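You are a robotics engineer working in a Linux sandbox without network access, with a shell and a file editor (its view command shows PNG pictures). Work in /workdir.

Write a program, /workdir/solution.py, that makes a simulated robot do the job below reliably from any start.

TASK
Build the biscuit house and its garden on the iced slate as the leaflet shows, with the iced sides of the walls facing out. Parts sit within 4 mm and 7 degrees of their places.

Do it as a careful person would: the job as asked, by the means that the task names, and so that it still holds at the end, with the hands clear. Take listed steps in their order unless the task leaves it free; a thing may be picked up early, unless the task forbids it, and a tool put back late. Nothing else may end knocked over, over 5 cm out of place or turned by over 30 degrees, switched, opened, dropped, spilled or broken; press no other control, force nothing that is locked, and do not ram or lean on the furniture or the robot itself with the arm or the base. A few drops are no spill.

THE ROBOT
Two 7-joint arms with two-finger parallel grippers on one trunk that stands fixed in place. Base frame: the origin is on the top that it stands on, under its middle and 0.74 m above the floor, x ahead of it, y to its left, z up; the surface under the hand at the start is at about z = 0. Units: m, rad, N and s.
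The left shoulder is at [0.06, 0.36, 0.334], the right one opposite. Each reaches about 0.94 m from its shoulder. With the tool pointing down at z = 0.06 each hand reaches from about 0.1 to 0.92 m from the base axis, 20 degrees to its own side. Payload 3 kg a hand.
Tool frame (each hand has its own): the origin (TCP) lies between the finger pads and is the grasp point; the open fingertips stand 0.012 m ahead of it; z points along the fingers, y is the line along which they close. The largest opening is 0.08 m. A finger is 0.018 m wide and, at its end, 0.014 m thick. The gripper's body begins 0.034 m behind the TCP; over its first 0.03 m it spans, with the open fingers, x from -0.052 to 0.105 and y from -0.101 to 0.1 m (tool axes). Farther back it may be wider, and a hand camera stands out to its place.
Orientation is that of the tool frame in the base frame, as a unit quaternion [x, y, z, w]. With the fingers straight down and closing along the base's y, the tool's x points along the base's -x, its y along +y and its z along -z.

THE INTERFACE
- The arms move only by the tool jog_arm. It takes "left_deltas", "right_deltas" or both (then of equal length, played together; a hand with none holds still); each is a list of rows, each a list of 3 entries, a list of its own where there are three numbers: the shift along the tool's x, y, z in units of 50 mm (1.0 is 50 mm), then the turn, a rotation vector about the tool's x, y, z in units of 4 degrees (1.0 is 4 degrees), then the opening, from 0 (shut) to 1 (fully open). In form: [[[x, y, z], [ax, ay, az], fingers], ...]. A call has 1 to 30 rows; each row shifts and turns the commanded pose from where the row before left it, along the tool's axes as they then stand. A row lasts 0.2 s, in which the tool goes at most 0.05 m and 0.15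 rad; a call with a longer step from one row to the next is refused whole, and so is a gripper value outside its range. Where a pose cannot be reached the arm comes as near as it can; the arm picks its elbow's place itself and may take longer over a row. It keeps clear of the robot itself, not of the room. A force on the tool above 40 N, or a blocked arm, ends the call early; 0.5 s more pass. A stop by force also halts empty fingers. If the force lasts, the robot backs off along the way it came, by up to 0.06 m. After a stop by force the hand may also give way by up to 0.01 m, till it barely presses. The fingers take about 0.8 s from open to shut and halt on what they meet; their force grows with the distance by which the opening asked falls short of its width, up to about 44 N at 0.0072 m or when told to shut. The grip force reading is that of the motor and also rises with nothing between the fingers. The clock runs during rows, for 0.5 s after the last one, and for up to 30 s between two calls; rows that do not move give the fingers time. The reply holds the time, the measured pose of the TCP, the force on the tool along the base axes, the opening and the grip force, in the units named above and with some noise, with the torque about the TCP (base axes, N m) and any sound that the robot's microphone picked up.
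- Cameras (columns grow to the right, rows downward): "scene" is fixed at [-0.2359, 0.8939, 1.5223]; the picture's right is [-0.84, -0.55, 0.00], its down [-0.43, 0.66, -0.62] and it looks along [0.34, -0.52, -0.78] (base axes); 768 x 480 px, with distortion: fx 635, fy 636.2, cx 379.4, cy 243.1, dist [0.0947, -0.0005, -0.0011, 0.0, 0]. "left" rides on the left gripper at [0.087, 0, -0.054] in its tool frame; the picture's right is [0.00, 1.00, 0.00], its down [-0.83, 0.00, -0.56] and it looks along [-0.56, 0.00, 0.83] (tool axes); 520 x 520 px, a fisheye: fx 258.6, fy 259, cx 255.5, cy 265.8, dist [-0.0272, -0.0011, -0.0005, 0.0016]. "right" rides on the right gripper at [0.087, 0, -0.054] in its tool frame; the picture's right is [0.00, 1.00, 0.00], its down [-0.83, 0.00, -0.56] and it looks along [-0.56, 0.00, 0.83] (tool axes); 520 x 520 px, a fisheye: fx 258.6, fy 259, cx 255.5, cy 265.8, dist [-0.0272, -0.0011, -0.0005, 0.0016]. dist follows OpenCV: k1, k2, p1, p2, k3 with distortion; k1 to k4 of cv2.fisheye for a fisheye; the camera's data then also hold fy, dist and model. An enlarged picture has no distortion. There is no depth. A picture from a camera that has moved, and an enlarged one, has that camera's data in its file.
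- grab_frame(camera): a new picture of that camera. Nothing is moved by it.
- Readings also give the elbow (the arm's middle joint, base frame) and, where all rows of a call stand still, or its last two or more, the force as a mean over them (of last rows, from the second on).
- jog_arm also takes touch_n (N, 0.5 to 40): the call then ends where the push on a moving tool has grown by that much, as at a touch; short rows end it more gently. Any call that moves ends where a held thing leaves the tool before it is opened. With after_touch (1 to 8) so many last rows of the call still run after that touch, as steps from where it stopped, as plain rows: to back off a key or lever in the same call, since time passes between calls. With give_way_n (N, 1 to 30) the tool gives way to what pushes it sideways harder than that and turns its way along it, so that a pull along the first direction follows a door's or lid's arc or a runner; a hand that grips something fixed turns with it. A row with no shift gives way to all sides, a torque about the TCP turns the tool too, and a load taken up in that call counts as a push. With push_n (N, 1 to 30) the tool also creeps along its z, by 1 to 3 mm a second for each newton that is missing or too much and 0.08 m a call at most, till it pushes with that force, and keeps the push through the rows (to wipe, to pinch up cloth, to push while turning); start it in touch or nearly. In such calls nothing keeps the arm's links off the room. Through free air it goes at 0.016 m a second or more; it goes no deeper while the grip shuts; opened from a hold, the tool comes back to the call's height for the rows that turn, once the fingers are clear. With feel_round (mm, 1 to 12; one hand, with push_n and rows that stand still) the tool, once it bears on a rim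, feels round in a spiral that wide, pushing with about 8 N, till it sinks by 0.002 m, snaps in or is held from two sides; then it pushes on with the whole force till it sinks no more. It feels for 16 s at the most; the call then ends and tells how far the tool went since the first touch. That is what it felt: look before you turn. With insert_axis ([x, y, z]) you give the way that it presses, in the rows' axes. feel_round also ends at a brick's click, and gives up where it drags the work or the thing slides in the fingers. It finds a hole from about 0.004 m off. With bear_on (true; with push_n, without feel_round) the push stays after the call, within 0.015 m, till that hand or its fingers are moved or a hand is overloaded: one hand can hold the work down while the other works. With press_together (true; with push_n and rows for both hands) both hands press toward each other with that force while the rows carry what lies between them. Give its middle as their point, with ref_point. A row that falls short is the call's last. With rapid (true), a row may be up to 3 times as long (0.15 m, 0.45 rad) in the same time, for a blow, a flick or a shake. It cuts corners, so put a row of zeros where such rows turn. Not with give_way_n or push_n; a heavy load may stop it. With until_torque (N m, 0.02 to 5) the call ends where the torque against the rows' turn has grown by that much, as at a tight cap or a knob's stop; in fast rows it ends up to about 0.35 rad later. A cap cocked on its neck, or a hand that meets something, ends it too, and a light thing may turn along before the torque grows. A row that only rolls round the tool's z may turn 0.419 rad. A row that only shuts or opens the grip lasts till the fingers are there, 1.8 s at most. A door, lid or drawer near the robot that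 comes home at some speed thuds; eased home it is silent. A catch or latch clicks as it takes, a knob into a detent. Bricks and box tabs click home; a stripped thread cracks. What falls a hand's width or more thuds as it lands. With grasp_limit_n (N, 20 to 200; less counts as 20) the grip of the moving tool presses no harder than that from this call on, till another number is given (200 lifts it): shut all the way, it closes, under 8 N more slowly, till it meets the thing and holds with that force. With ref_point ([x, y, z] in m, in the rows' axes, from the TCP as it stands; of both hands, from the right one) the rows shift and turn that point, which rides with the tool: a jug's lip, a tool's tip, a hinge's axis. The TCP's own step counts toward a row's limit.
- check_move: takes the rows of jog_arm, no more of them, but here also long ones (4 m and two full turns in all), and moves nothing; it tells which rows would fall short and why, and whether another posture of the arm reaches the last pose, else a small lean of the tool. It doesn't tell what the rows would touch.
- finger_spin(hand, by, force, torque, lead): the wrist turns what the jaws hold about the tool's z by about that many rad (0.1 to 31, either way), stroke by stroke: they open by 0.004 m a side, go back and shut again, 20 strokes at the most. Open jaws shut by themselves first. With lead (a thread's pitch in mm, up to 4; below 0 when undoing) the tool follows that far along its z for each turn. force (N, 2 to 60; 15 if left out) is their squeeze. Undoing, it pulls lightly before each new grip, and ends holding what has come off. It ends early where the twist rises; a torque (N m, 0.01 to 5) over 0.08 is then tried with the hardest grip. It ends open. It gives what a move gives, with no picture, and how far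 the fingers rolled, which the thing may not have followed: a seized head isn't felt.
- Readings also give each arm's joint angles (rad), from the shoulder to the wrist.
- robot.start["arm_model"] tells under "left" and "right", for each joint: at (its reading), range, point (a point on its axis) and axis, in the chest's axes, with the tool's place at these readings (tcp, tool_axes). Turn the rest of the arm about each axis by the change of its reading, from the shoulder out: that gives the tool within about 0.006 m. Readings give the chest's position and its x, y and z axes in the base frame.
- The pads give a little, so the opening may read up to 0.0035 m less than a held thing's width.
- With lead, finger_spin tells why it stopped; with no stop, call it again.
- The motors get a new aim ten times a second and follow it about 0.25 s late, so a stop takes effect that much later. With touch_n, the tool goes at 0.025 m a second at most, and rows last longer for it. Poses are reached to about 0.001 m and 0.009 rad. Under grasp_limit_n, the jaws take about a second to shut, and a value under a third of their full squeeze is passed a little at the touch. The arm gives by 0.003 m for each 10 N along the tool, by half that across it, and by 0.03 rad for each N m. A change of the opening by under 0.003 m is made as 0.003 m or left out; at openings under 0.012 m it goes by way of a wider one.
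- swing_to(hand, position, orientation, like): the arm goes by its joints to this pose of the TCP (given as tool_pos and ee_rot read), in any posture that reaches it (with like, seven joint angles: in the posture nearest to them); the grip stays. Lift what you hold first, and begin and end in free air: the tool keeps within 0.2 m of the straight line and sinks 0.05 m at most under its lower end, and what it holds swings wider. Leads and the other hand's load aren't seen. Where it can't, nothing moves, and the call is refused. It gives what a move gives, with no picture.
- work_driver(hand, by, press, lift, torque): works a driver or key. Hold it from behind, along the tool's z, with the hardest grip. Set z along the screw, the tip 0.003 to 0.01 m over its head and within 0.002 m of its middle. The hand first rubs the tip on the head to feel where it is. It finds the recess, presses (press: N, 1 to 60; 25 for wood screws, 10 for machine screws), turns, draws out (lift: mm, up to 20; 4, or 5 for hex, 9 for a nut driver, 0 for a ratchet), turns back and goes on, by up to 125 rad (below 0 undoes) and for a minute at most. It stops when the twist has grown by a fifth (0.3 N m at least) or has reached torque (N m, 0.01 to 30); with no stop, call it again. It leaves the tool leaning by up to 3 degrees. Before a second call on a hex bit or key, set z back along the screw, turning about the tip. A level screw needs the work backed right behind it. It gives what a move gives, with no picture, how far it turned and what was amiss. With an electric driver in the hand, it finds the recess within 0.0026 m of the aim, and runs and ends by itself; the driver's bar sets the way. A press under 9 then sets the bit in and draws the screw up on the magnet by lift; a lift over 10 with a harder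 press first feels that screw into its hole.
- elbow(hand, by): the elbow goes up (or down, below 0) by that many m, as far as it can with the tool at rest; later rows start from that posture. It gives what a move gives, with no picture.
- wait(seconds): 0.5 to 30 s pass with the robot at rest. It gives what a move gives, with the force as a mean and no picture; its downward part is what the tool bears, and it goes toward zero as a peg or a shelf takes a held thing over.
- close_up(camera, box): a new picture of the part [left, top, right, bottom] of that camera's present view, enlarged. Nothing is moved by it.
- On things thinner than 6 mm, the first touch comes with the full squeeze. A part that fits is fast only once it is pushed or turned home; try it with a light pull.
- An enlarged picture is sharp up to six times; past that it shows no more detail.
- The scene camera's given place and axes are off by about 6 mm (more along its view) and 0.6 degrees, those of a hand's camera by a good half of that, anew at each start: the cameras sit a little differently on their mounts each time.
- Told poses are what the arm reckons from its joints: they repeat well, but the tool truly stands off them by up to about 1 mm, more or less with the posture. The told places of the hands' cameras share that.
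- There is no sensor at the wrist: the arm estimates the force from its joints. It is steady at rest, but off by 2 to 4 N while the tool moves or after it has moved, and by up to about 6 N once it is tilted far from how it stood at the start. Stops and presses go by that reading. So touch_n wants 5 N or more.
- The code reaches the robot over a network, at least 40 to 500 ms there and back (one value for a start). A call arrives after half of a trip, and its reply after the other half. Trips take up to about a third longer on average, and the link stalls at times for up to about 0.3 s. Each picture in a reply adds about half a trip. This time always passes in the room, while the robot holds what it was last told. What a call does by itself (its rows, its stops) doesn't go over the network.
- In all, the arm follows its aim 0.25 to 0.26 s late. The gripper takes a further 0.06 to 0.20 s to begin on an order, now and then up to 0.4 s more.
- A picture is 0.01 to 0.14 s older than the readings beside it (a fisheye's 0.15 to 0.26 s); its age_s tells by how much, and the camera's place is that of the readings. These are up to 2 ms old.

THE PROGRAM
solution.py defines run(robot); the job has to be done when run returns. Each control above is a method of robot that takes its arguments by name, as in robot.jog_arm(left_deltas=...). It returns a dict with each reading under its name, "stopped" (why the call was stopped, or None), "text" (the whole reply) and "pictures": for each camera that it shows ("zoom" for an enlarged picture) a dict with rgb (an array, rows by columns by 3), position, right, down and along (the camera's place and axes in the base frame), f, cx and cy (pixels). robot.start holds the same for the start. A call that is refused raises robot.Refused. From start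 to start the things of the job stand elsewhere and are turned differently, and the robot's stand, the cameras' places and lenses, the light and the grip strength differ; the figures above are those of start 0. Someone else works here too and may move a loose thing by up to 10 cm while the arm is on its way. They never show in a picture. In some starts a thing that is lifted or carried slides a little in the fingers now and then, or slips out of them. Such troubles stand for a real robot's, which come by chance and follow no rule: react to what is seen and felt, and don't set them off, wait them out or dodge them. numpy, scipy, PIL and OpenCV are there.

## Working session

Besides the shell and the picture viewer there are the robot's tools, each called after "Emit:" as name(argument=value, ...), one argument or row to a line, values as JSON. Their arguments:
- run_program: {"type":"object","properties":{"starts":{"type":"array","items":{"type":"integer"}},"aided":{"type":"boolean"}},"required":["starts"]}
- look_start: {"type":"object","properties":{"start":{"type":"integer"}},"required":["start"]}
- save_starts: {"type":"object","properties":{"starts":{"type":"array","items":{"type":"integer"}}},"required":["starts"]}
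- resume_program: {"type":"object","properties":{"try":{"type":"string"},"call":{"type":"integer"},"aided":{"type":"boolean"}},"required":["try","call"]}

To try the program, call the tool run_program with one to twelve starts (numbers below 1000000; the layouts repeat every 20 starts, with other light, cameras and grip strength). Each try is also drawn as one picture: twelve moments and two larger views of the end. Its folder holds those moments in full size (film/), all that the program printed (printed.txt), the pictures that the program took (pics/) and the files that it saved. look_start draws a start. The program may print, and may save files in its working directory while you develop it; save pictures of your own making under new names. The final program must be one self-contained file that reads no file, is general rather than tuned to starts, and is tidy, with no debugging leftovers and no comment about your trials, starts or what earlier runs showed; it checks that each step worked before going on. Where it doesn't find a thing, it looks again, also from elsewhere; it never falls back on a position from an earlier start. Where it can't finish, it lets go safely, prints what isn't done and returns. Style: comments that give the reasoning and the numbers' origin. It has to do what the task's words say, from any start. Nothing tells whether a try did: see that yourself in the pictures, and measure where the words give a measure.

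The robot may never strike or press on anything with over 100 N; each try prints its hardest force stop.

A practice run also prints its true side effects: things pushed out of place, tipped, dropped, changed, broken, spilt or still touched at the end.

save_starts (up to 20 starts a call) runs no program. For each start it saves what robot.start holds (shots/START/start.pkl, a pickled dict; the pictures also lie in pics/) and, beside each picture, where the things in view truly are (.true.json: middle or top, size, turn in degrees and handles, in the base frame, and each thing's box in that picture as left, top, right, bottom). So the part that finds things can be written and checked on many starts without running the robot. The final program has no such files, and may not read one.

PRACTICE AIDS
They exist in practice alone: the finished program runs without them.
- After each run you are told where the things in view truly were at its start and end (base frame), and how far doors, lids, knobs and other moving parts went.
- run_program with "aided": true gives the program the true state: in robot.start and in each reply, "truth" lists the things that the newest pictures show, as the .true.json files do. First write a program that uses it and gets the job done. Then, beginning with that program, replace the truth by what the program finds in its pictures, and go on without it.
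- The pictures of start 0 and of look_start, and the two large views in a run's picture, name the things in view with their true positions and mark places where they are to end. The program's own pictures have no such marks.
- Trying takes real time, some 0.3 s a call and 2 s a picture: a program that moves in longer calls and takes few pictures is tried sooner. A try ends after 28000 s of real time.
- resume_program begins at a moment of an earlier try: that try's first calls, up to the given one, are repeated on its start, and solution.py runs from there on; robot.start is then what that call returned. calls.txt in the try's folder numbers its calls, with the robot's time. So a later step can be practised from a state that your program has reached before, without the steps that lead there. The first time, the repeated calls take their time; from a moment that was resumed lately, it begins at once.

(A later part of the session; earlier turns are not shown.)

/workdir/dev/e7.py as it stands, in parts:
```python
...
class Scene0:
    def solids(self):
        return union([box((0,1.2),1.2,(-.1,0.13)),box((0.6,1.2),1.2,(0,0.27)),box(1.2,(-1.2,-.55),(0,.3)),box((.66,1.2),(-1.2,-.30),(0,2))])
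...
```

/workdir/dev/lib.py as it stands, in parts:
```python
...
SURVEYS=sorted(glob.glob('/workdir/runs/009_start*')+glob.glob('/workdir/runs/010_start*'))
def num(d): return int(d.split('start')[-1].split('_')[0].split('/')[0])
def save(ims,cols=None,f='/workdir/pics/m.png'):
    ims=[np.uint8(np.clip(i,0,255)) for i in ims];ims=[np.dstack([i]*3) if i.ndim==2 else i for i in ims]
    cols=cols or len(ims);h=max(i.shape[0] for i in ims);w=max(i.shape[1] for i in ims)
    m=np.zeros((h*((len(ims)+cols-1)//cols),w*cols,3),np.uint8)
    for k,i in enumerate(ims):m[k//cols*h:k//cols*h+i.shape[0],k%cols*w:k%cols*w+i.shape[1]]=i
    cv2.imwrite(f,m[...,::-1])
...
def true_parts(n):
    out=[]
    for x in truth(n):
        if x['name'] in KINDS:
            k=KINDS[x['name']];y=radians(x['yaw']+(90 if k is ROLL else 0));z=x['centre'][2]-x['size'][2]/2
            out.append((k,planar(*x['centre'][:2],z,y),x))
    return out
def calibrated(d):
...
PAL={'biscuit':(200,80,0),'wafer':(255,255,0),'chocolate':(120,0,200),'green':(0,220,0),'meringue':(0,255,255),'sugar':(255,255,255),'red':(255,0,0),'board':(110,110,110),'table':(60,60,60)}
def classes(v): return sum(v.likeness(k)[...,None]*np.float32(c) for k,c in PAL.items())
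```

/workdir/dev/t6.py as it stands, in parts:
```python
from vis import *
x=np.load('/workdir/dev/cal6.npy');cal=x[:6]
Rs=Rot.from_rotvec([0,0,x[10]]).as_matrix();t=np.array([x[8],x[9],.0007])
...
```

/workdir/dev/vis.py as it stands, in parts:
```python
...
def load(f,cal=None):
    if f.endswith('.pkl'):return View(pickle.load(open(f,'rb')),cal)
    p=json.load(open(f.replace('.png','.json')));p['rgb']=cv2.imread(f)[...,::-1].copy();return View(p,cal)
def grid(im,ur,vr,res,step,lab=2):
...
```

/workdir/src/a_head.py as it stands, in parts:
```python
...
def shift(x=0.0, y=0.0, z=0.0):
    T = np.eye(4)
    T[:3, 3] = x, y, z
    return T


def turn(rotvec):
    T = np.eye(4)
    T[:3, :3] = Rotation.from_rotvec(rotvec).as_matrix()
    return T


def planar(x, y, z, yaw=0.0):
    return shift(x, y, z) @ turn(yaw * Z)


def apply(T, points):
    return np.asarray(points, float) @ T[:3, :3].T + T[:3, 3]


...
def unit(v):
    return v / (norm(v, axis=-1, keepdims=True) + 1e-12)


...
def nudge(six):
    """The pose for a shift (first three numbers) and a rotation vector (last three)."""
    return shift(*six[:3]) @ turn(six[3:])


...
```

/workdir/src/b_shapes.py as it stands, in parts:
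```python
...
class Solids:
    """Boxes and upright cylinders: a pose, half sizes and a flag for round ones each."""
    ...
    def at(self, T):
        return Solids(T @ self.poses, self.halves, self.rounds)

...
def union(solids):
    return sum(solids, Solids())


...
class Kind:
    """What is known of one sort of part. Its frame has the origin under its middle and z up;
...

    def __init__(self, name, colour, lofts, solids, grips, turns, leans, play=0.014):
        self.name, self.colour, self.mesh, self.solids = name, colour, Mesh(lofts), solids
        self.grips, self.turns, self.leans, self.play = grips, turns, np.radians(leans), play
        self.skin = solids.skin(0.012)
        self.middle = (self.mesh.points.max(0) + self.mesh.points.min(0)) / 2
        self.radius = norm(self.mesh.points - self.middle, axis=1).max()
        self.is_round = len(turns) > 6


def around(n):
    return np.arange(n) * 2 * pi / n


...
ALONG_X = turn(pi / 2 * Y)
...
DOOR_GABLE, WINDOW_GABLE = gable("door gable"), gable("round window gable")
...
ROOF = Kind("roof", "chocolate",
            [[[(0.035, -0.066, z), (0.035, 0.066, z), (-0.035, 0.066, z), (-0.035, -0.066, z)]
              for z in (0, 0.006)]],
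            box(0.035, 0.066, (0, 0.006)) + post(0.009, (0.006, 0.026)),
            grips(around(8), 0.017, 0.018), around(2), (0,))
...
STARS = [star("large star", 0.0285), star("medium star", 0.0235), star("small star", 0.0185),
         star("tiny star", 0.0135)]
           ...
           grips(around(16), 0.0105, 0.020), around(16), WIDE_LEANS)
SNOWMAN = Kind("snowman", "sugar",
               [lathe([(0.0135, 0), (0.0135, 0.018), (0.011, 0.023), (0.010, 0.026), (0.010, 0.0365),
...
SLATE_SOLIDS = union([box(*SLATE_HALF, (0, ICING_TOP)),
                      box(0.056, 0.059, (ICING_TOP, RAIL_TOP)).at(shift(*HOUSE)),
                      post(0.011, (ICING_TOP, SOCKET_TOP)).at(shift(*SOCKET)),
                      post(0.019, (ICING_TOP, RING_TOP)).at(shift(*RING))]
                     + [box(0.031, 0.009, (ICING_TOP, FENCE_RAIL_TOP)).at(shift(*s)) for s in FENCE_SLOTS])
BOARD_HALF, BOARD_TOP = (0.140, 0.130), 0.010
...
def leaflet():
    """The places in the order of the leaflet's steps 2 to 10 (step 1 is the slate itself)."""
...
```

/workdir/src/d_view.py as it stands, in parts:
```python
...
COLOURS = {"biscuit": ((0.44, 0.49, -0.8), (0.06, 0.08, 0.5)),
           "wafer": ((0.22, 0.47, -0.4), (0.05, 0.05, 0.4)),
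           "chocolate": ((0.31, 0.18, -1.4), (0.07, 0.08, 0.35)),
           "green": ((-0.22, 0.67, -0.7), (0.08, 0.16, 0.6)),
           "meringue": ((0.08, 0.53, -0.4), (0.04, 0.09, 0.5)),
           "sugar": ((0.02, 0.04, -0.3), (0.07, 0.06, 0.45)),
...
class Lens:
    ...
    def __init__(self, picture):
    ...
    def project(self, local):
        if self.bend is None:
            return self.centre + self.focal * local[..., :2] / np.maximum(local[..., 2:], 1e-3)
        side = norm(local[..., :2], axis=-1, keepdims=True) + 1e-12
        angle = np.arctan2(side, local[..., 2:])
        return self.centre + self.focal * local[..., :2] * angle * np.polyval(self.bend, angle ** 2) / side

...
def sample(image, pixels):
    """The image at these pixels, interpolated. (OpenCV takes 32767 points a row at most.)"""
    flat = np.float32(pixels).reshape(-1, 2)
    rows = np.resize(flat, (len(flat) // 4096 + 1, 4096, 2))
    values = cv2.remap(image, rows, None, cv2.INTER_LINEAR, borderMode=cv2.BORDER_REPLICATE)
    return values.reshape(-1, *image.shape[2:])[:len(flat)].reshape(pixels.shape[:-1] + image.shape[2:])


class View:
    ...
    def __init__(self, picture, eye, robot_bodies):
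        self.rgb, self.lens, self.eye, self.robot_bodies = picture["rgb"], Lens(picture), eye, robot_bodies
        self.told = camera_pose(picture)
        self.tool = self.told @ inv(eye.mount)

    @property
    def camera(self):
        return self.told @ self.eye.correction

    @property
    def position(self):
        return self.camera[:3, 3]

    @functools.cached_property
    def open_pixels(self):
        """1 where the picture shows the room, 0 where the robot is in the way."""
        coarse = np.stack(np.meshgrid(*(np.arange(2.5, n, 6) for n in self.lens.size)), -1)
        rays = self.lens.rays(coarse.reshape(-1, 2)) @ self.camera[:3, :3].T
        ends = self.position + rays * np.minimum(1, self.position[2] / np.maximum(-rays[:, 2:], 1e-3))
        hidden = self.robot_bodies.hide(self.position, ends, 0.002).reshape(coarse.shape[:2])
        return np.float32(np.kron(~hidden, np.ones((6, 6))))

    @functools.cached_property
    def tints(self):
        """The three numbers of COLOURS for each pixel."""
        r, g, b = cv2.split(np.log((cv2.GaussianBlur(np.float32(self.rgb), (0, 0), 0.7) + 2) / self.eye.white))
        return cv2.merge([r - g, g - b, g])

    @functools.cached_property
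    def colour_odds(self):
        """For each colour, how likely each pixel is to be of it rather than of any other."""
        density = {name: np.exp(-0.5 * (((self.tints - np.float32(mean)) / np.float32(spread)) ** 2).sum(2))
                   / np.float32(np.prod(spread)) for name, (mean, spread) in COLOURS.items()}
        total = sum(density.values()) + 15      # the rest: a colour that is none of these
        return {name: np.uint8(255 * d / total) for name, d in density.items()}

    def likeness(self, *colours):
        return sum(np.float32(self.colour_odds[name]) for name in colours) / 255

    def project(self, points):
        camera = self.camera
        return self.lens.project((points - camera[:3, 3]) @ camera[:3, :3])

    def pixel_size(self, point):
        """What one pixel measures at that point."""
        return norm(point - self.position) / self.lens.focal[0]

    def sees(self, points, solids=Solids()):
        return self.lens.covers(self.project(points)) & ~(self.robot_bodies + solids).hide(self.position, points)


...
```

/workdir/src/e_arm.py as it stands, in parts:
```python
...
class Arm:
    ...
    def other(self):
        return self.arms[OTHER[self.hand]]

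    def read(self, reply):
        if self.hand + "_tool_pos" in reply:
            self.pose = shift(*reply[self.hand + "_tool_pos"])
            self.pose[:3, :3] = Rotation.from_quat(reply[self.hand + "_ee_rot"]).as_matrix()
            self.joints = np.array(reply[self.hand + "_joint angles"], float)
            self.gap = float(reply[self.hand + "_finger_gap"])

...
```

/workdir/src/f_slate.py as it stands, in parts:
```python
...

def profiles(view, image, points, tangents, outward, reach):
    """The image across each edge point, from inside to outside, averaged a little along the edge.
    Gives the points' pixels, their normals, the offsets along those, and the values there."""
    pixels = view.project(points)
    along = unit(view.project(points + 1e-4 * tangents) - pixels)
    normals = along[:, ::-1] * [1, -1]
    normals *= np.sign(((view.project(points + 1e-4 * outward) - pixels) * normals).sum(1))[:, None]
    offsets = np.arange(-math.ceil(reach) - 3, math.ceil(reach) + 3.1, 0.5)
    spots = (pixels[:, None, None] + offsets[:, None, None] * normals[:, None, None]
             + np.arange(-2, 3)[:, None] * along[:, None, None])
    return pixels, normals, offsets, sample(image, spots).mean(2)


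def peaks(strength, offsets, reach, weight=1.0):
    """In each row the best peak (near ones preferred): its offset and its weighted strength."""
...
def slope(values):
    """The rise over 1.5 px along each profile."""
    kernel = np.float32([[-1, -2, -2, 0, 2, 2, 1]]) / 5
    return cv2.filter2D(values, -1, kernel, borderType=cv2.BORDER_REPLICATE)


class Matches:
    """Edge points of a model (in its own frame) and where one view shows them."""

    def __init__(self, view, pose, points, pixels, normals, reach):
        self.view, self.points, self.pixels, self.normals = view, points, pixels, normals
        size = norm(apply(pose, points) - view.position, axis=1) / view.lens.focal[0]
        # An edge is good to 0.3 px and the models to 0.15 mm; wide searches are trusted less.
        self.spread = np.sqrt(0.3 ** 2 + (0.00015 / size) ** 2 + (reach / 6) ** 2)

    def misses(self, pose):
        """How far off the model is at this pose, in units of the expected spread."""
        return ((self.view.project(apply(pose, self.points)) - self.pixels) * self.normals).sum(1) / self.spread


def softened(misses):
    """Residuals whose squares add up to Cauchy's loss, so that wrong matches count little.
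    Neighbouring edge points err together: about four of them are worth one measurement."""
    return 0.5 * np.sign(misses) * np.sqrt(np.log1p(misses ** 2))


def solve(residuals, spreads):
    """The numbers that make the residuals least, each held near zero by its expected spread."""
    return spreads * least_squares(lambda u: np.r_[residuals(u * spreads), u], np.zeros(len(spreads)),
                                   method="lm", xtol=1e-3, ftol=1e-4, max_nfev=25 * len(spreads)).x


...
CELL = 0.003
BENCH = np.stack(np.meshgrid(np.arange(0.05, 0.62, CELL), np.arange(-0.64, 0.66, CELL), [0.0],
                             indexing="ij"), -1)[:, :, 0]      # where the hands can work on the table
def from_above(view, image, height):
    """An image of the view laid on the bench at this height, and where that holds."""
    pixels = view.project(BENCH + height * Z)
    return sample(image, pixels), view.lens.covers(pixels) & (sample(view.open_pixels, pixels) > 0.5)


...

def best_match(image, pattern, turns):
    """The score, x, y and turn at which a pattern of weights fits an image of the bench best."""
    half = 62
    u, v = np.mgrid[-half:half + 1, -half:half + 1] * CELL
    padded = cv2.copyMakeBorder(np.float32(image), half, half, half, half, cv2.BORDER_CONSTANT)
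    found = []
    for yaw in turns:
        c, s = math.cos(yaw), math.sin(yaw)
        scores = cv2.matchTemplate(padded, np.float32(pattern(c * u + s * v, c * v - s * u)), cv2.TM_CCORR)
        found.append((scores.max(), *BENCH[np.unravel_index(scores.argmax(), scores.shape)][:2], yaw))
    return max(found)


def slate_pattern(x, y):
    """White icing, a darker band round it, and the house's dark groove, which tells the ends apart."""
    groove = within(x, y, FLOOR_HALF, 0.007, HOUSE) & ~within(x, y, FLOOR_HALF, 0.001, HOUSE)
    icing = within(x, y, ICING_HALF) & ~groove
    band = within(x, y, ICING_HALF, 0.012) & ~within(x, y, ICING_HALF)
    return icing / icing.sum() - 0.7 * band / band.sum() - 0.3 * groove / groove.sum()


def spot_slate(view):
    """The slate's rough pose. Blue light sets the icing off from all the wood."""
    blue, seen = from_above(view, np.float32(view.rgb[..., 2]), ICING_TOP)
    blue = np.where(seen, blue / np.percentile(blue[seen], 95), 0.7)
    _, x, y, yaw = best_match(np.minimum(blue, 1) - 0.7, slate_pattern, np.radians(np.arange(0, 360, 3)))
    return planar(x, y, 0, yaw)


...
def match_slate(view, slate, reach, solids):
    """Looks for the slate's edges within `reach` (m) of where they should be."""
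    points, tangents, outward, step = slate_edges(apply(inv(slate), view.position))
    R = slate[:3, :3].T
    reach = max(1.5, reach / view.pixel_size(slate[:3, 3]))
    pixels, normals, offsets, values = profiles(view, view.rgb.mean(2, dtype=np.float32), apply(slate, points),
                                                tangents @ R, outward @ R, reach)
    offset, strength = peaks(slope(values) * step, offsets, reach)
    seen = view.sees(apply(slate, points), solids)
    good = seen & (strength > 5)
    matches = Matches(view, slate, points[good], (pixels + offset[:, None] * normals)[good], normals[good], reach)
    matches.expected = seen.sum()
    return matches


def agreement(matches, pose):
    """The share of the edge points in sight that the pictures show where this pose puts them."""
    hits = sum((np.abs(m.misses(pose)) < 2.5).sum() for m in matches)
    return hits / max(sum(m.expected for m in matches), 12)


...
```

View /workdir/pics/m.png

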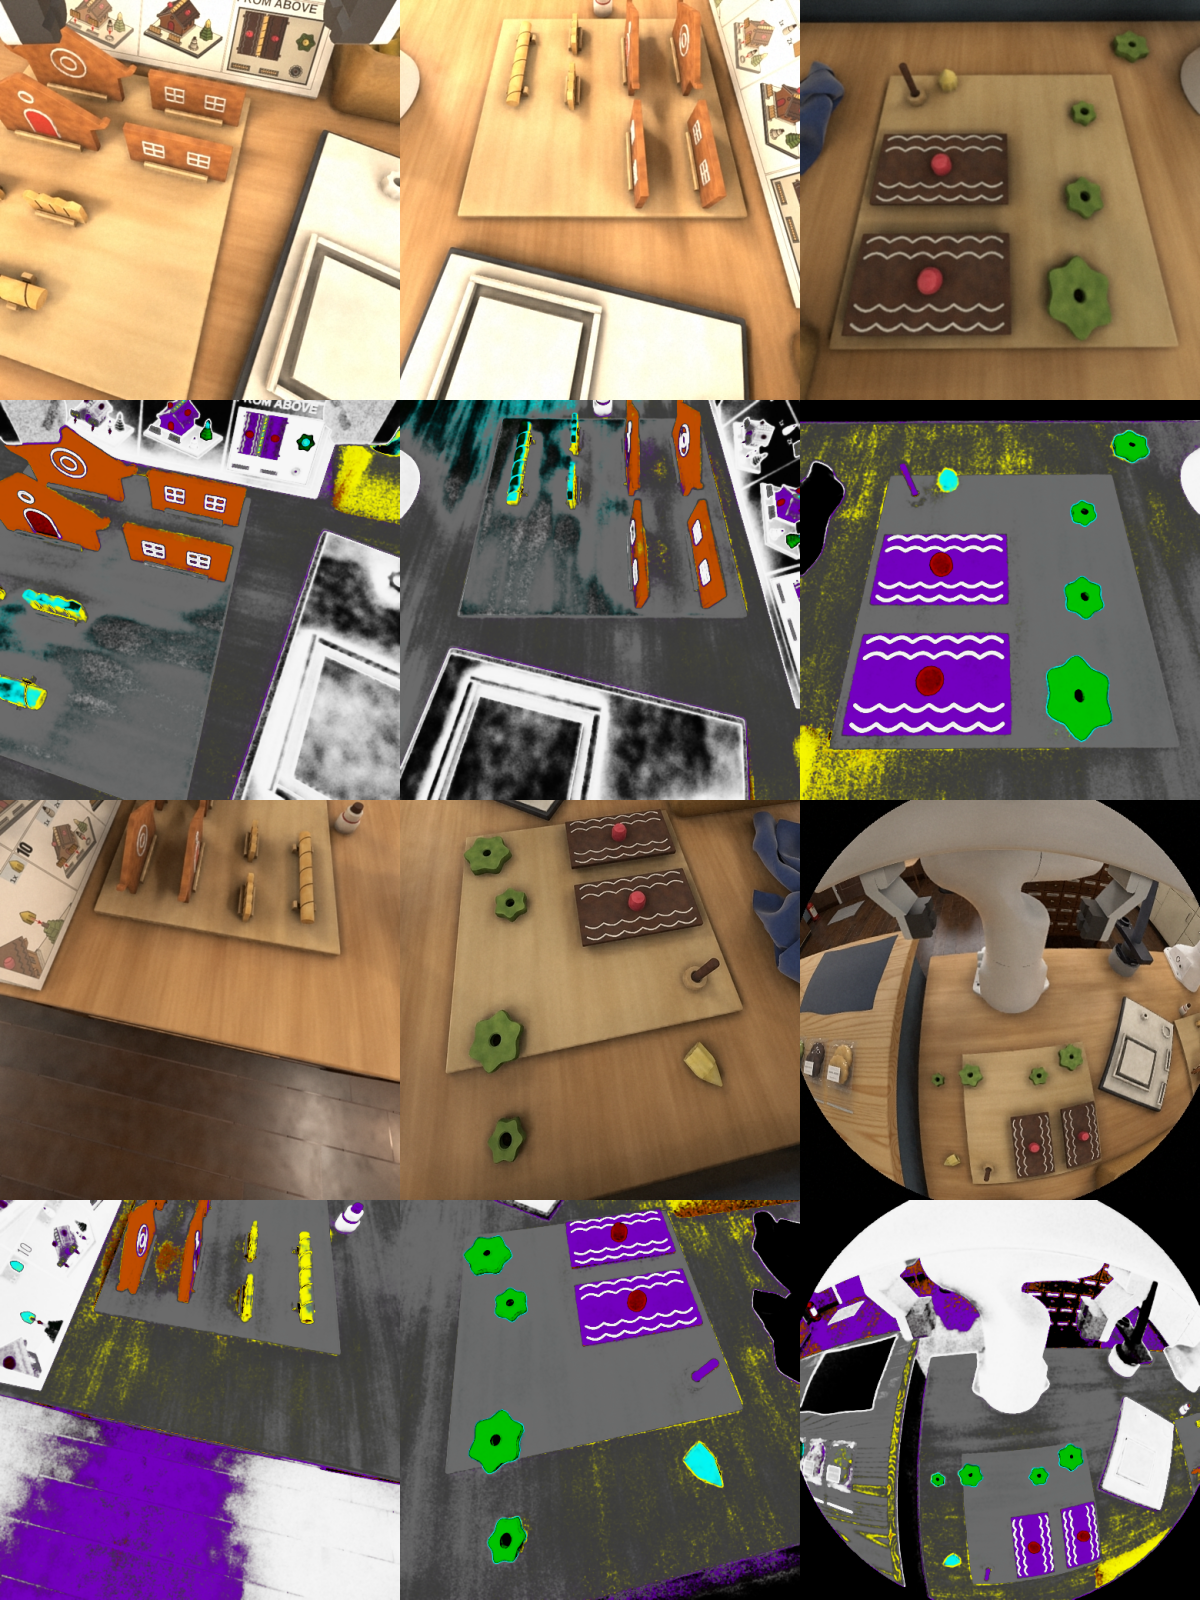

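```bash
cd /workdir && python3 - <<'EOF'
p='/workdir/src/d_view.py';s=open(p).read()
a=s.index('    @functools.cached_property\n    def tints');b=s.index('    def project(self, points):\n        camera')
s=s[:a]+'''    @functools.cached_property
    def colour_odds(self):
        """For each colour, how likely each pixel is to be of it rather than of any other."""
        smooth = cv2.GaussianBlur(np.float32(self.rgb), (0, 0), 0.7)
        r, g, b = cv2.split(np.log((smooth + 2) / self.eye.white))
        tints = cv2.merge([r - g, g - b, g])
        burnt = smooth[..., [0, 1, 1]] > 249       # there the true numbers may be any amount higher
        density = {}
        for name, (mean, spread) in COLOURS.items():
            off = (tints - np.float32(mean)) / np.float32(spread)
            off[burnt & (off < 0)] *= 0.3
            density[name] = np.exp(-0.5 * np.einsum("ijk,ijk->ij", off, off)) / np.float32(np.prod(spread))
        total = sum(density.values()) + 15      # the rest: a colour that is none of these
        return {name: np.uint8(255 * d / total) for name, d in density.items()}

    def likeness(self, colours):
        return sum(np.float32(self.colour_odds[name]) for name in colours.split()) / 255

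'''+s[b:]
open(p,'w').write(s)
p='/workdir/src/b_shapes.py';s=open(p).read()
s=s.replace('SNOWMAN = Kind("snowman", "sugar",','SNOWMAN = Kind("snowman", "sugar red chocolate",')
s=s.replace("self.name, self.colour, self.mesh","self.name, self.colours, self.mesh").replace("def __init__(self, name, colour, lofts","def __init__(self, name, colours, lofts").replace("= name, colour, Mesh","= name, colours, Mesh")
open(p,'w').write(s)
p='/workdir/dev/lib.py';s=open(p).read()
s=s.replace("v.likeness(k)","v.likeness(k)")
open(p,'w').write(s)
EOF
cat > src/g_parts.py <<'EOF'

# ---------------------------------------------------------------- measuring a part

def outline(kind, pose, view):
    """Points, tangents and outward directions of the part's outline in this view, in its own frame."""
    mesh = kind.mesh
    sight = apply(inv(pose), view.position) - mesh.points
    rim = ((mesh.normals_a * sight).sum(1) > 0) != ((mesh.normals_b * sight).sum(1) > 0)
    return mesh.points[rim], mesh.tangents[rim], (mesh.normals_a + mesh.normals_b)[rim]


def silhouette(kind, pose, view):
    mask = np.zeros(view.rgb.shape[:2], np.uint8)
    corners = view.project(apply(pose, np.concatenate(kind.mesh.faces)))
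    corners = np.int32(16 * np.clip(corners, -2000, 2000))
    for face in np.split(corners, np.cumsum([len(f) for f in kind.mesh.faces])[:-1]):
        cv2.fillPoly(mask, [face], 1, shift=4)
    return mask


def match_part(kind, pose, view, reach, solids):
    """Looks for the part's outline within `reach` (m): steps in colour that have its colour inside."""
    points, tangents, outward = outline(kind, pose, view)
    R = pose[:3, :3].T
    reach = max(1.5, reach / view.pixel_size(apply(pose, kind.middle)))
    image = np.dstack([np.float32(view.rgb), view.likeness(kind.colours)])
    pixels, normals, offsets, values = profiles(view, image, apply(pose, points), tangents @ R, outward @ R, reach)
    own = cv2.blur(values[..., 3], (3, 1))
    inside, outside = np.roll(own, 5, 1), np.roll(own, -5, 1)
    offset, strength = peaks(norm(slope(values[..., :3]), axis=2), offsets, reach, inside * (1 - 0.8 * outside))
    seen = view.sees(apply(pose, points), solids) & (sample(silhouette(kind, pose, view), pixels + 2 * normals) == 0)
    good = seen & (strength > 2)
    return Matches(view, pose, points[good], (pixels + offset[:, None] * normals)[good], normals[good],
                   reach, seen.sum())


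def refine(kind, pose, views, spreads, solids, frame=None, reach=0.003):
    """Fits the part's outline in all views; gives its pose and how well they agree with it.
    `spreads` are the shifts and turns to be expected in `frame` (by default at the part's middle)."""
    frame = pose @ shift(*kind.middle) if frame is None else frame
    in_frame = inv(frame) @ pose
    for width in (reach, reach / 2, 0.001, 0.0007):
        matches = [match_part(kind, pose, view, width, solids) for view in views]
        six = solve(lambda six: np.concatenate([softened(m.misses(frame @ nudge(six) @ in_frame)) for m in matches]),
                    np.array(spreads))
        pose = frame @ nudge(six) @ in_frame
    return pose, agreement(matches, pose)


def search(kind, poses, shifts, views, solids=Solids()):
    """Tries each pose at each shift. Gives the best score and pose; a score of 1 means the part's
    colour all along the inside of its outline and nowhere outside."""
    scores, counts = np.zeros((len(poses), len(shifts))), np.zeros((len(poses), 1))
    for view in views:
        middle = apply(poses[0], kind.middle)
        size = view.pixel_size(middle)
        image = cv2.GaussianBlur(view.likeness(kind.colours), (0, 0), max(0.7, 0.001 / size))
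        moves = (view.project(middle + shifts) - view.project(middle))[:, None]
        for i, pose in enumerate(poses):
            points, tangents, outward = outline(kind, pose, view)
            some = np.flatnonzero(view.sees(apply(pose, points), solids))[::len(points) // 40 + 1]
            pixels, normals = edge_normals(view, apply(pose, points[some]), tangents[some] @ pose[:3, :3].T,
                                           outward[some] @ pose[:3, :3].T)
            across = max(1.5, 0.002 / size) * normals
            scores[i] += (sample(image, pixels + moves - across) - sample(image, pixels + moves + across)).sum(1)
            counts[i] += len(some)
    scores /= np.maximum(counts, 20)
    i, j = np.unravel_index(scores.argmax(), scores.shape)
    return scores[i, j], shift(*shifts[j]) @ poses[i]


def lattice(*axes):
    return np.stack(np.meshgrid(*axes), -1).reshape(-1, 3)


def steps(half, step):
    return np.arange(-half, half + step / 2, step)
EOF
python3 - <<'EOF'
p='/workdir/src/f_slate.py';s=open(p).read()
s=s.replace('''def profiles(view, image, points, tangents, outward, reach):
    """The image across each edge point, from inside to outside, averaged a little along the edge.
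    Gives the points' pixels, their normals, the offsets along those, and the values there."""
    pixels = view.project(points)
    along = unit(view.project(points + 1e-4 * tangents) - pixels)
    normals = along[:, ::-1] * [1, -1]
    normals *= np.sign(((view.project(points + 1e-4 * outward) - pixels) * normals).sum(1))[:, None]
''','''def edge_normals(view, points, tangents, outward):
    """The pixels of edge points, and the edge's outward normals in the picture."""
    pixels = view.project(points)
    normals = unit(view.project(points + 1e-4 * tangents) - pixels)[:, ::-1] * [1, -1]
    return pixels, normals * np.sign(((view.project(points + 1e-4 * outward) - pixels) * normals).sum(1))[:, None]


def profiles(view, image, points, tangents, outward, reach):
    """The image across each edge point, from inside to outside, averaged a little along the edge.
    Gives the points' pixels, their normals, the offsets along those, and the values there."""
    pixels, normals = edge_normals(view, points, tangents, outward)
    along = normals[:, ::-1] * [1, -1]
''')
s=s.replace('''    def __init__(self, view, pose, points, pixels, normals, reach):
        self.view, self.points, self.pixels, self.normals = view, points, pixels, normals
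''','''    def __init__(self, view, pose, points, pixels, normals, reach, expected):
        self.view, self.points, self.pixels, self.normals = view, points, pixels, normals
        self.expected = expected        # how many points were in sight, matched or not
''')
s=s.replace('''    matches = Matches(view, slate, points[good], (pixels + offset[:, None] * normals)[good], normals[good], reach)
    matches.expected = seen.sum()
    return matches
''','''    return Matches(view, slate, points[good], (pixels + offset[:, None] * normals)[good], normals[good],
                   reach, seen.sum())
''')
open(p,'w').write(s)
p='/workdir/dev/lib.py';s=open(p).read()
s+='''
def overlay(v,k,T,size=260,solids=Solids(),rad=None):
    c=v.project(apply(T,k.middle));r=(rad or k.radius*1.25)/v.pixel_size(apply(T,k.middle));sc=size/(2*r)
    M=np.float32([[sc,0,size/2-sc*c[0]],[0,sc,size/2-sc*c[1]]]);im=cv2.warpAffine(v.rgb,M,(size,size),flags=cv2.INTER_CUBIC)
    m=match_part(k,T,v,.0007,solids);P=outline(k,T,v)[0]
    for p in v.project(apply(T,P)): cv2.circle(im,tuple(np.int32((M@np.r_[p,1])*8).tolist()),6,(0,0,255),-1,shift=3)
    for p,e in zip(m.pixels,m.misses(T)): cv2.circle(im,tuple(np.int32((M@np.r_[p,1])*8).tolist()),6,(0,255,0) if abs(e)<2.5 else (255,0,0),-1,shift=3)
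    return im[::-1,::-1].copy()
'''
open(p,'w').write(s)
EOF
cd dev && cat > t14.py <<'EOF'
from lib import *
ims=[]
for d in SURVEYS[int(sys.argv[1]):][:1]:
    vs,eyes,slate=calibrated(d);P=true_parts(num(d))
    for k,T,x in P:
        t0=time.time();others=union(k2.solids.at(T2) for k2,T2,_ in P if T2 is not T)
        mid=apply(T,k.middle)
        w=sorted([v for v in vs if v.sees(mid[None])[0]],key=lambda v:v.pixel_size(mid))[:5]
        sc,T1=search(k,[T@turn(a*Z) for a in(-.1,0,.1)],lattice(steps(.006,.002),steps(.006,.002),steps(.004,.004)),w)
        t1=time.time()
        T2,a=refine(k,T1,w,[.005]*3+[.1,.1,.1],others)
        print('%-20s'%k.name,round(sc,2),round(a,2),six(inv(T)@T2),round(t1-t0,2),round(time.time()-t1,2))
        if k.name not in [i[0] for i in ims]: ims+=[(k.name,overlay(v,k,T2,200,others)) for v in w[:2]]
save([i[1] for i in ims],6)
EOF
python3 t14.py 0; python3 t14.py 4
```

```text
door gable           0.53 0.91 [-0.27  0.03 -0.91  0.41 -0.05 -0.13] 0.48 0.25
wall                 0.57 0.92 [-0.32  0.09 -0.76  0.76 -0.28 -0.17] 0.23 0.25
roof                 0.52 0.93 [-0.29 -0.27  0.45 -0.28 -0.51 -0.02] 0.47 0.23
fence                0.53 0.85 [ 0.41 -1.13 -1.79 -1.65 -1.68 -0.3 ] 0.03 0.21
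round window gable   0.61 0.91 [-0.14  0.02 -0.68  0.57 -0.03 -0.13] 0.14 0.24
wall                 0.63 0.87 [-0.22  0.22 -0.99  0.84 -0.16 -0.16] 0.13 0.23
roof                 0.55 0.92 [-0.35 -0.24  0.34 -0.24 -0.15 -0.01] 0.04 0.23
fence                0.51 0.87 [ 0.51 -1.   -1.81 -1.39 -1.61 -0.13] 0.03 0.19
wafer roll           0.53 0.98 [ 0.49  1.23 -0.28  4.33  0.06 -0.01] 0.04 0.21
snowman              0.55 0.89 [ 0.62  0.06  1.15  0.15 -0.77  9.43] 0.04 0.21
chocolate stick      0.38 0.76 [ 0.08 -0.32 -0.48  0.09 -0.4  -2.67] 0.12 0.19
large star           0.72 0.92 [-0.54 -0.52 -1.25 -0.61  0.77 -0.26] 0.12 0.19
medium star          0.72 0.86 [ 0.04 -0.88 -1.46 -1.3  -1.67  0.11] 0.03 0.19
small star           0.73 0.86 [-0.26 -1.03 -1.02 -3.17  0.06  0.36] 0.03 0.18
tiny star            0.64 0.77 [-0.45 -1.54 -0.12 -5.13  0.27 -0.89] 0.11 0.19
door gable           0.51 0.89 [-0.62 -0.12 -0.33  0.36  0.46  0.06] 0.58 0.23
wall                 0.48 0.8 [ 0.01 -0.02 -0.27  0.7  -0.01 -0.1 ] 0.12 0.2
roof                 0.49 0.8 [-0.08 -0.1  -0.41 -0.11  0.5   0.03] 0.47 0.22
fence                0.38 0.72 [-0.52 -1.04 -0.39 -1.36  0.17  0.06] 0.14 0.18
round window gable   0.58 0.91 [-0.14 -0.16 -0.75  0.36  0.01 -0.03] 0.05 0.23
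wall                 0.54 0.89 [ 0.01 -0.21 -0.74  0.41 -0.04 -0.2 ] 0.26 0.22
roof                 0.47 0.87 [ 0.11 -0.17 -0.23 -0.06 -0.12 -0.03] 0.2 0.23
fence                0.38 0.81 [ 0.88 -1.04 -0.73 -1.36 -2.36 -0.4 ] 0.03 0.21
wafer roll           0.3 0.92 [ 0.18  0.91 -0.13  0.1   0.01  0.03] 0.04 0.22
snowman              0.46 0.85 [-0.46  0.46  4.27  2.08 -0.28 -7.28] 0.04 0.24
chocolate stick      0.36 0.74 [ 0.11 -0.14 -1.26  0.   -0.23 14.04] 0.12 0.19
large star           0.7 0.83 [-0.16  0.7  -1.99  1.27  0.57 -0.07] 0.14 0.2
medium star          0.62 0.76 [-0.12  0.29 -1.29 -0.07 -0.16 -0.71] 0.03 0.21
small star           0.73 0.8 [-0.09 -1.16 -1.95 -3.17  0.38  0.72] 0.03 0.2
tiny star            0.74 0.7 [-1.95  0.76  1.25  4.36 10.04 -0.75] 0.02 0.2
```

View /workdir/pics/m.png

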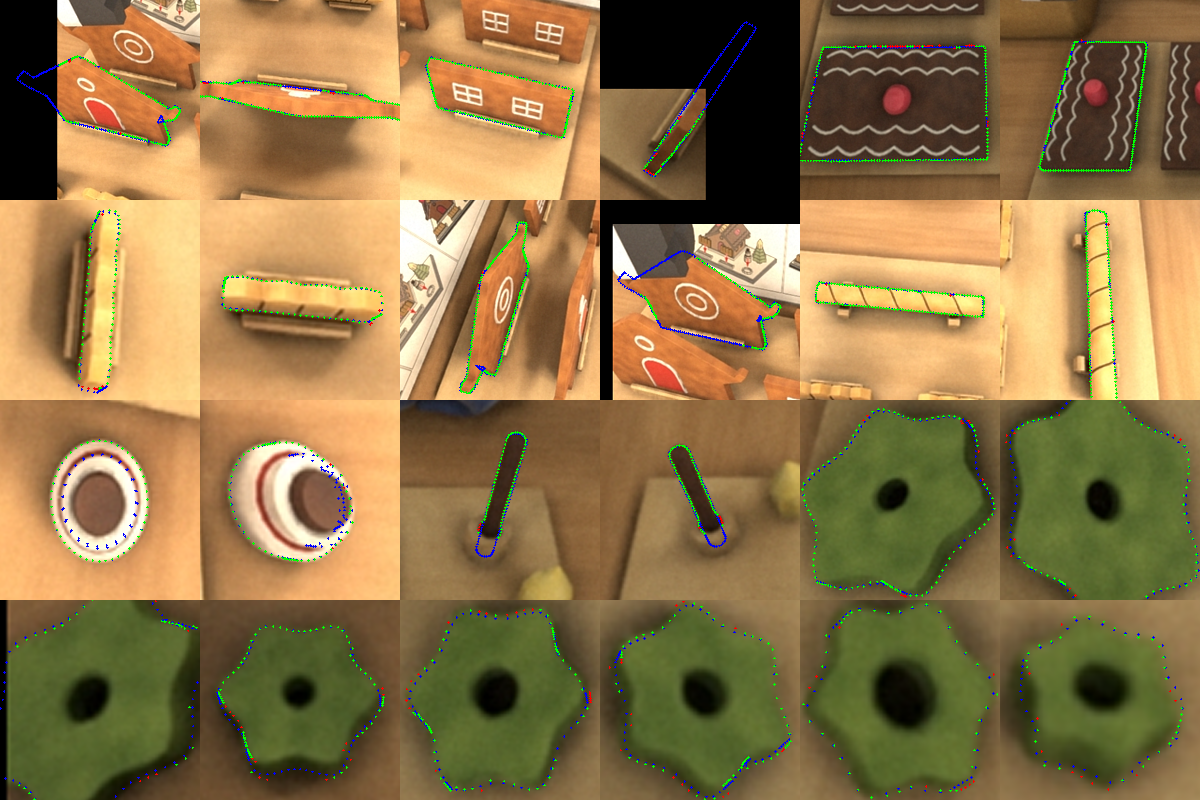

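```bash
cd /workdir && cat >> src/g_parts.py <<'EOF'


# ---------------------------------------------------------------- finding things on the bench

def evidence(views, colours, height):
    """How well all views agree that these colours lie at this height over each spot of the bench.
    A view counts by the number of its pixels there."""
    total = weights = 1e-9
    for view in views:
        likeness, seen = from_above(view, view.likeness(colours), height)
        weight = seen * (view.lens.focal[0] / ((BENCH - view.position) ** 2).sum(2)) ** 2
        total, weights = total + weight * np.log(0.15 + 0.85 * likeness), weights + weight
    return np.where(weights > 1e-6, (np.exp(total / weights) - 0.15) / 0.85, 0)


def likely_spots(kind, image, count):
    """The poses at which the part's footprint fits that evidence best."""
    def pattern(x, y):
        distance = kind.solids.distance(np.dstack([x, y, 0 * x + kind.slice]))
        inside, ring = distance < 0.0005, (distance > 0.004) & (distance < 0.010)
        return inside / inside.sum() - ring / ring.sum()

    turns = [0.0] if len(kind.turns) > 2 else np.radians(np.arange(0, 180, 4))
    scores, yaws = match_pattern(image, pattern, turns, kind.radius + 0.012)
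    spots = []
    while len(spots) < count and scores.max() > 0.12:
        cell = np.unravel_index(scores.argmax(), scores.shape)
        spots.append(planar(*BENCH[cell], yaws[cell]))
        scores[kind.solids.at(spots[-1]).distance(BENCH + kind.slice * Z) < 0.012] = 0
    return spots


def best_views(views, point, count=5):
    return sorted((v for v in views if v.sees(point[None])[0]), key=lambda v: v.pixel_size(point))[:count]


def stances(kind, spot):
    """The ways the part may rest at a spot: upright at any turn and, if it can topple, lying."""
    yaws = np.radians(np.arange(0, 60, 10) if kind in STARS else [0] if kind.is_round else [-4, 0, 4])
    poses = [spot @ turn(yaw * Z) for yaw in yaws]
    if kind.is_round:
        lying = shift(z=kind.mesh.points[:, 0].max()) @ ALONG_X @ shift(*-kind.middle)
        return [poses, [spot @ turn(yaw * Z) @ lying for yaw in around(12)]]
    return [poses]


def examine(kind, spot, views, solids):
    """The best fit of this kind of part near a spot, as (quality, pose)."""
    views = best_views(views, apply(spot, kind.slice * Z))
    shifts = lattice(steps(0.009, 0.003), steps(0.009, 0.003), [0, 0.009, 0.018])
    fits = [(0.0, spot)]
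    for poses in stances(kind, spot) if len(views) > 1 else []:
        score, pose = search(kind, poses, shifts, views, solids)
        if score > 0.12:
            tilt = 0.2 if kind.is_loose else 0.03
            pose, agreed = refine(kind, pose, views, [0.005] * 3 + [tilt, tilt, 0.1], solids, reach=0.004)
            fits.append((agreed * search(kind, [pose], np.zeros((1, 3)), views, solids)[0], pose))
    return max(fits, key=lambda fit: fit[0])


def find_parts(kinds, views, solids, taken):
    """Finds as many of these parts as it can (a kind may come twice), as (kind, pose) pairs.
    The best fits choose first, so that a wall is not taken for part of a gable, nor a small star for
    a large one. `taken` are the solids of things already known."""
    fits, maps = [], {}
    for kind in dict.fromkeys(kinds):
        key = kind.colours, kind.slice
        if key not in maps:
            maps[key] = evidence(views, kind.colours, kind.slice + BOARD_TOP)
            maps[key][taken.distance(BENCH + (kind.slice + BOARD_TOP) * Z) < 0.002] = 0
        count = sum(k.colours == kind.colours for k in kinds) + 2
        fits += [(*examine(kind, spot, views, solids), kind) for spot in likely_spots(kind, maps[key], count)]
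    found, missing = [], list(kinds)
    for quality, pose, kind in sorted(fits, key=lambda fit: -fit[0]):
        free = taken.distance(apply(pose, kind.middle)[None])[0] > 0.003
        note("fit", kind.name, round(quality, 2), pose[:3, 3].round(4), free and kind in missing)
        if quality > 0.15 and free and kind in missing:
            found.append((kind, pose))
            missing.remove(kind)
            taken += kind.solids.at(pose)
    return found
EOF
python3 - <<'EOF'
p='/workdir/src/f_slate.py';s=open(p).read()
a=s.index('def best_match');b=s.index('def slate_pattern')
s=s[:a]+'''def match_pattern(image, pattern, turns, radius):
    """For each spot of the bench, how well a pattern of weights fits the image, and at which turn."""
    half = int(radius / CELL)
    u, v = np.mgrid[-half:half + 1, -half:half + 1] * CELL
    padded = cv2.copyMakeBorder(np.float32(image), half, half, half, half, cv2.BORDER_CONSTANT)
    best, yaws = np.full(image.shape, -np.inf), np.zeros(image.shape)
    for yaw in turns:
        c, s = math.cos(yaw), math.sin(yaw)
        scores = cv2.matchTemplate(padded, np.float32(pattern(c * u + s * v, c * v - s * u)), cv2.TM_CCORR)
        best, yaws = np.maximum(best, scores), np.where(scores > best, yaw, yaws)
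    return best, yaws


def best_spot(scores, yaws):
    cell = np.unravel_index(scores.argmax(), scores.shape)
    return planar(*BENCH[cell], yaws[cell])


'''+s[b:]
s=s.replace('''    _, x, y, yaw = best_match(np.minimum(blue, 1) - 0.7, slate_pattern, np.radians(np.arange(0, 360, 3)))
    return planar(x, y, 0, yaw)
''','''    return best_spot(*match_pattern(np.minimum(blue, 1) - 0.7, slate_pattern, around(120), 0.18))
''')
open(p,'w').write(s)
p='/workdir/src/g_parts.py';s=open(p).read()
s=s.replace('''        cell = np.unravel_index(scores.argmax(), scores.shape)
        spots.append(planar(*BENCH[cell], yaws[cell]))
''','''        spots.append(best_spot(scores, yaws))
''');open(p,'w').write(s)
p='/workdir/src/b_shapes.py';s=open(p).read()
s=s.replace('''        self.is_round = len(turns) > 6
''','''        self.is_round = len(turns) > 6
        self.is_loose = len(turns) > 2 and self.radius < 0.035      # the others stand in racks
        self.slice = 0.6 * self.mesh.points[:, 2].max()     # the height at which it is looked for
''');open(p,'w').write(s)
EOF
cd dev && cat > t15.py <<'EOF'
from lib import *
ALL=[p.kind for s in leaflet() for p in s];ALL=[DOOR_GABLE if k is WINDOW_GABLE else k for k in ALL]
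for d in [SURVEYS[int(i)] for i in sys.argv[1]]:
    vs,eyes,slate=calibrated(d);P=true_parts(num(d));t0=time.time();L=[]
    def note(*w):L.append(w)
    import lib;lib.note=note
    F=find_parts(ALL,[v for v in vs if v.tag!='cal'],Solids(),SLATE_SOLIDS.at(slate))
    print(d[-11:],len(F),round(time.time()-t0,1),'missing',[k.name for k in set(ALL) if ALL.count(k)>[f[0] for f in F].count(k)])
    o=[]
    for k,T in F:
        c=[(norm(apply(T,k.middle)-x['centre']-(-.01*Z if k is ROOF else 0)),x) for k2,T2,x in P if k2.name[-5:]==k.name[-5:] and (k2 is k or 'gable' in k.name)]
        e=min(c,key=lambda c:c[0]) if c else (np.nan,{'tilt':-1})
        q=[l[2] for l in L if l[1]==k.name and (l[3]==T[:3,3].round(4)).all()][0]
        o.append('%s %.2f %.1fmm t%d/%d'%(k.name[:6],q,e[0]*1000,np.degrees(np.arccos(T[2,2])),e[1]['tilt']))
    print('  ','; '.join(o))
    print('   rejected:','; '.join('%s %.2f (%.2f,%.2f)'%(l[1][:6],l[2],*l[3][:2]) for l in L if not l[4] and l[2]>.12))
EOF
(python3 t15.py 0123 > o1 &  python3 t15.py 4567 > o2; wait); cat o1 o2
```

```text
/009_start0 14 24.2 missing ['chocolate stick', 'door gable']
   large  0.67 1.4mm t0/0; medium 0.62 1.7mm t2/0; small  0.62 1.2mm t2/0; wafer  0.56 1.0mm t0/11; wall 0.54 1.0mm t0/0; mering 0.54 nanmm t2/-1; door g 0.51 1.0mm t0/0; roof 0.49 0.6mm t0/0; snowma 0.49 1.1mm t0/0; wall 0.49 0.9mm t0/0; tiny s 0.49 1.2mm t5/0; fence 0.47 1.9mm t2/0; fence 0.44 1.9mm t1/0; roof 0.18 6.3mm t4/0
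   rejected: fence 0.28 (0.26,0.26); fence 0.25 (0.26,0.31); snowma 0.24 (0.06,0.44); fence 0.20 (0.26,0.33); door g 0.16 (0.40,0.19); wall 0.16 (0.40,0.25); wall 0.15 (0.40,0.31); wafer  0.13 (0.33,0.31)
009_start11 15 24.0 missing ['door gable']
   large  0.66 1.9mm t1/0; small  0.61 1.4mm t2/0; medium 0.58 0.9mm t2/0; tiny s 0.55 1.2mm t3/0; wafer  0.54 1.4mm t0/11; wall 0.54 1.3mm t0/0; wall 0.50 0.8mm t0/0; door g 0.48 0.9mm t0/0; roof 0.48 1.2mm t1/0; snowma 0.48 nanmm t1/-1; mering 0.48 1.2mm t95/89; fence 0.47 1.3mm t1/0; fence 0.46 1.3mm t1/0; chocol 0.42 13.6mm t1/0; roof 0.17 7.0mm t3/0
   rejected: fence 0.28 (0.25,0.26); fence 0.26 (0.26,0.31); tiny s 0.16 (0.26,-0.27); wall 0.16 (0.40,0.31); door g 0.15 (0.39,0.21); tiny s 0.15 (0.27,-0.33); wafer  0.14 (0.33,0.29); fence 0.14 (0.26,0.34); small  0.14 (0.27,-0.47); wall 0.13 (0.40,0.24); tiny s 0.13 (0.23,-0.26)
010_start13 15 24.5 missing ['chocolate stick']
   medium 0.63 1.1mm t0/0; wall 0.63 0.7mm t0/0; small  0.61 1.9mm t3/0; tiny s 0.55 nanmm t8/-1; roof 0.54 0.5mm t0/0; wafer  0.53 0.8mm t0/11; mering 0.51 1.4mm t3/0; door g 0.50 0.6mm t0/0; snowma 0.49 0.7mm t0/0; fence 0.48 1.2mm t1/0; wall 0.45 0.9mm t1/0; fence 0.42 0.7mm t1/0; large  0.37 3.2mm t2/24; roof 0.31 2.7mm t2/0; door g 0.21 10.0mm t2/0
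   rejected: fence 0.29 (0.26,0.36); wall 0.22 (0.40,0.42); fence 0.21 (0.26,0.40); wall 0.19 (0.46,0.40); snowma 0.17 (0.06,0.45); wall 0.17 (0.40,0.35); medium 0.14 (0.27,-0.12); small  0.14 (0.28,-0.29); tiny s 0.13 (0.25,-0.12)
010_start19 14 19.4 missing ['chocolate stick', 'door gable']
   large  0.68 0.6mm t12/12; small  0.60 1.9mm t3/0; wall 0.58 0.6mm t0/0; medium 0.58 2.0mm t4/0; wafer  0.54 1.3mm t0/11; door g 0.53 0.7mm t0/0; tiny s 0.52 1.3mm t13/0; fence 0.51 2.2mm t1/0; snowma 0.49 0.4mm t1/0; fence 0.45 1.1mm t1/0; mering 0.43 nanmm t2/-1; wall 0.39 0.5mm t1/0; roof 0.24 5.6mm t1/0; roof 0.17 6.6mm t4/0
   rejected: fence 0.29 (0.26,0.35); snowma 0.28 (0.07,0.44); fence 0.23 (0.26,0.41); wall 0.22 (0.40,0.41); wall 0.16 (0.39,0.33); medium 0.15 (0.45,-0.39); tiny s 0.15 (0.47,-0.40); wafer  0.13 (0.32,0.39); small  0.13 (0.28,-0.43)
010_start34 13 27.0 missing ['chocolate stick', 'door gable', 'fence']
   large  0.60 1.8mm t1/0; small  0.58 2.2mm t3/0; wall 0.55 0.7mm t0/0; medium 0.48 1.3mm t0/0; door g 0.46 0.6mm t0/0; tiny s 0.46 1.6mm t13/0; mering 0.42 nanmm t3/-1; snowma 0.41 4.3mm t2/0; wall 0.40 0.8mm t3/0; fence 0.30 0.9mm t1/0; wafer  0.28 0.9mm t0/11; roof 0.21 3.8mm t1/0; roof 0.18 6.3mm t0/0
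   rejected: wall 0.18 (0.40,0.39); fence 0.15 (0.26,0.40); tiny s 0.14 (0.31,-0.16); tiny s 0.14 (0.28,-0.15)
010_start57 16 25.0 missing []
   large  0.65 1.7mm t1/0; wafer  0.61 1.2mm t0/11; door g 0.60 1.9mm t0/0; medium 0.58 2.2mm t2/0; small  0.53 1.3mm t3/0; fence 0.47 2.4mm t1/0; tiny s 0.44 1.5mm t8/0; wall 0.44 1.3mm t0/0; chocol 0.43 11.3mm t0/0; door g 0.43 0.8mm t0/0; fence 0.43 2.0mm t1/0; roof 0.41 1.5mm t4/0; mering 0.41 nanmm t5/-1; wall 0.38 0.9mm t1/0; snowma 0.38 1.3mm t2/0; roof 0.18 4.5mm t3/0
   rejected: fence 0.27 (0.21,0.26); wall 0.27 (0.34,0.31); wall 0.17 (0.34,0.24); door g 0.15 (0.35,0.21); wafer  0.15 (0.27,0.29); small  0.15 (0.23,-0.39); fence 0.14 (0.21,0.31)
010_start62 14 22.1 missing ['chocolate stick', 'door gable']
   large  0.66 2.4mm t1/0; medium 0.60 2.6mm t1/0; wafer  0.56 1.4mm t0/11; wall 0.55 1.6mm t0/0; small  0.55 2.2mm t4/0; wall 0.54 2.5mm t4/0; tiny s 0.54 2.1mm t5/0; snowma 0.50 nanmm t1/-1; door g 0.48 1.4mm t0/0; fence 0.46 1.6mm t0/0; roof 0.45 1.5mm t0/0; mering 0.41 1.7mm t9/0; fence 0.40 1.8mm t1/0; roof 0.34 2.5mm t3/0
   rejected: snowma 0.30 (0.07,0.44); fence 0.27 (0.26,0.26); fence 0.26 (0.26,0.30); fence 0.21 (0.26,0.33); door g 0.16 (0.40,0.21); wall 0.16 (0.40,0.33); tiny s 0.16 (0.28,-0.24); snowma 0.15 (0.04,-0.28); tiny s 0.15 (0.30,-0.24); medium 0.14 (0.28,-0.23); wafer  0.13 (0.33,0.31); small  0.13 (0.29,-0.39); wafer  0.13 (0.26,0.23)
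010_start83 14 26.8 missing ['chocolate stick', 'door gable']
   large  0.65 1.5mm t1/0; medium 0.65 1.8mm t1/0; small  0.62 1.8mm t2/0; mering 0.54 nanmm t2/-1; tiny s 0.52 1.1mm t10/0; wall 0.51 0.7mm t0/0; door g 0.49 0.5mm t0/0; wafer  0.46 0.4mm t0/11; wall 0.44 1.1mm t1/0; snowma 0.43 1.6mm t0/0; fence 0.40 1.6mm t2/0; fence 0.33 12.8mm t0/0; roof 0.19 3.3mm t4/0; roof 0.17 5.8mm t0/0
   rejected: fence 0.27 (0.26,0.36); wall 0.23 (0.40,0.41); fence 0.22 (0.26,0.40); wall 0.20 (0.39,0.34); door g 0.16 (0.39,0.31); wafer  0.15 (0.32,0.39); snowma 0.15 (0.06,-0.44); wafer  0.14 (0.52,0.06); medium 0.13 (0.28,-0.14); tiny s 0.13 (0.30,-0.14)
```

```bash
cd /workdir/dev && cat > t16.py <<'EOF'
from lib import *
import vis
cal=np.load('cal6.npy')[:6]
ims=[]
def rect(name,O,U,V,ur,vr,res,c=None):
    v=vis.load(f'/workdir/runs/{name}.pkl',c);return vis.grid(v.rect(np.array(O),U,V,ur,vr,res),ur,vr,res,.005,2)
ims.append(rect('007_start0/d_stick',[.46,-.445,.01],[0,-1,0],[0,0,1],(-.03,.03),(-.01,.05),.0002,cal))
ims.append(rect('007_start0/h_fence',[.325-.007,.258,.01],[0,-1,0],[0,0,1],(-.03,.03),(-.01,.05),.0002))
ims.append(rect('007_start0/h_wall',[.395-.008,.173,.01],[0,-1,0],[0,0,1],(-.05,.05),(-.01,.05),.0002))
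vs,eyes,slate=calibrated(SURVEYS[0])
for z in(0,.11):
  for tag in('b1','b2'):
    v=[v for v in vs if v.hand=='right' and v.tag==tag][0]
    G=np.stack(np.meshgrid(np.arange(.1,.7,.002),np.arange(-.44,-.70,-.001),[z]),-1)[:,:,0]
    im=sample(v.rgb,v.project(G))
    for k in range(0,260,20): im[k,::3]=(0,255,255);cv2.putText(im,'%d'%(-440-k),(0,k+10),0,.35,(255,0,0),1)
    ims.append(im)
save(ims[:3],3,'/workdir/pics/a.png');save(ims[3:],4,'/workdir/pics/b.png')
save([cv2.imread('/workdir/pics/%s.png'%k)[...,::-1] for k in'ab'],1)
EOF
python3 t16.py
```

```text
(no output)
```

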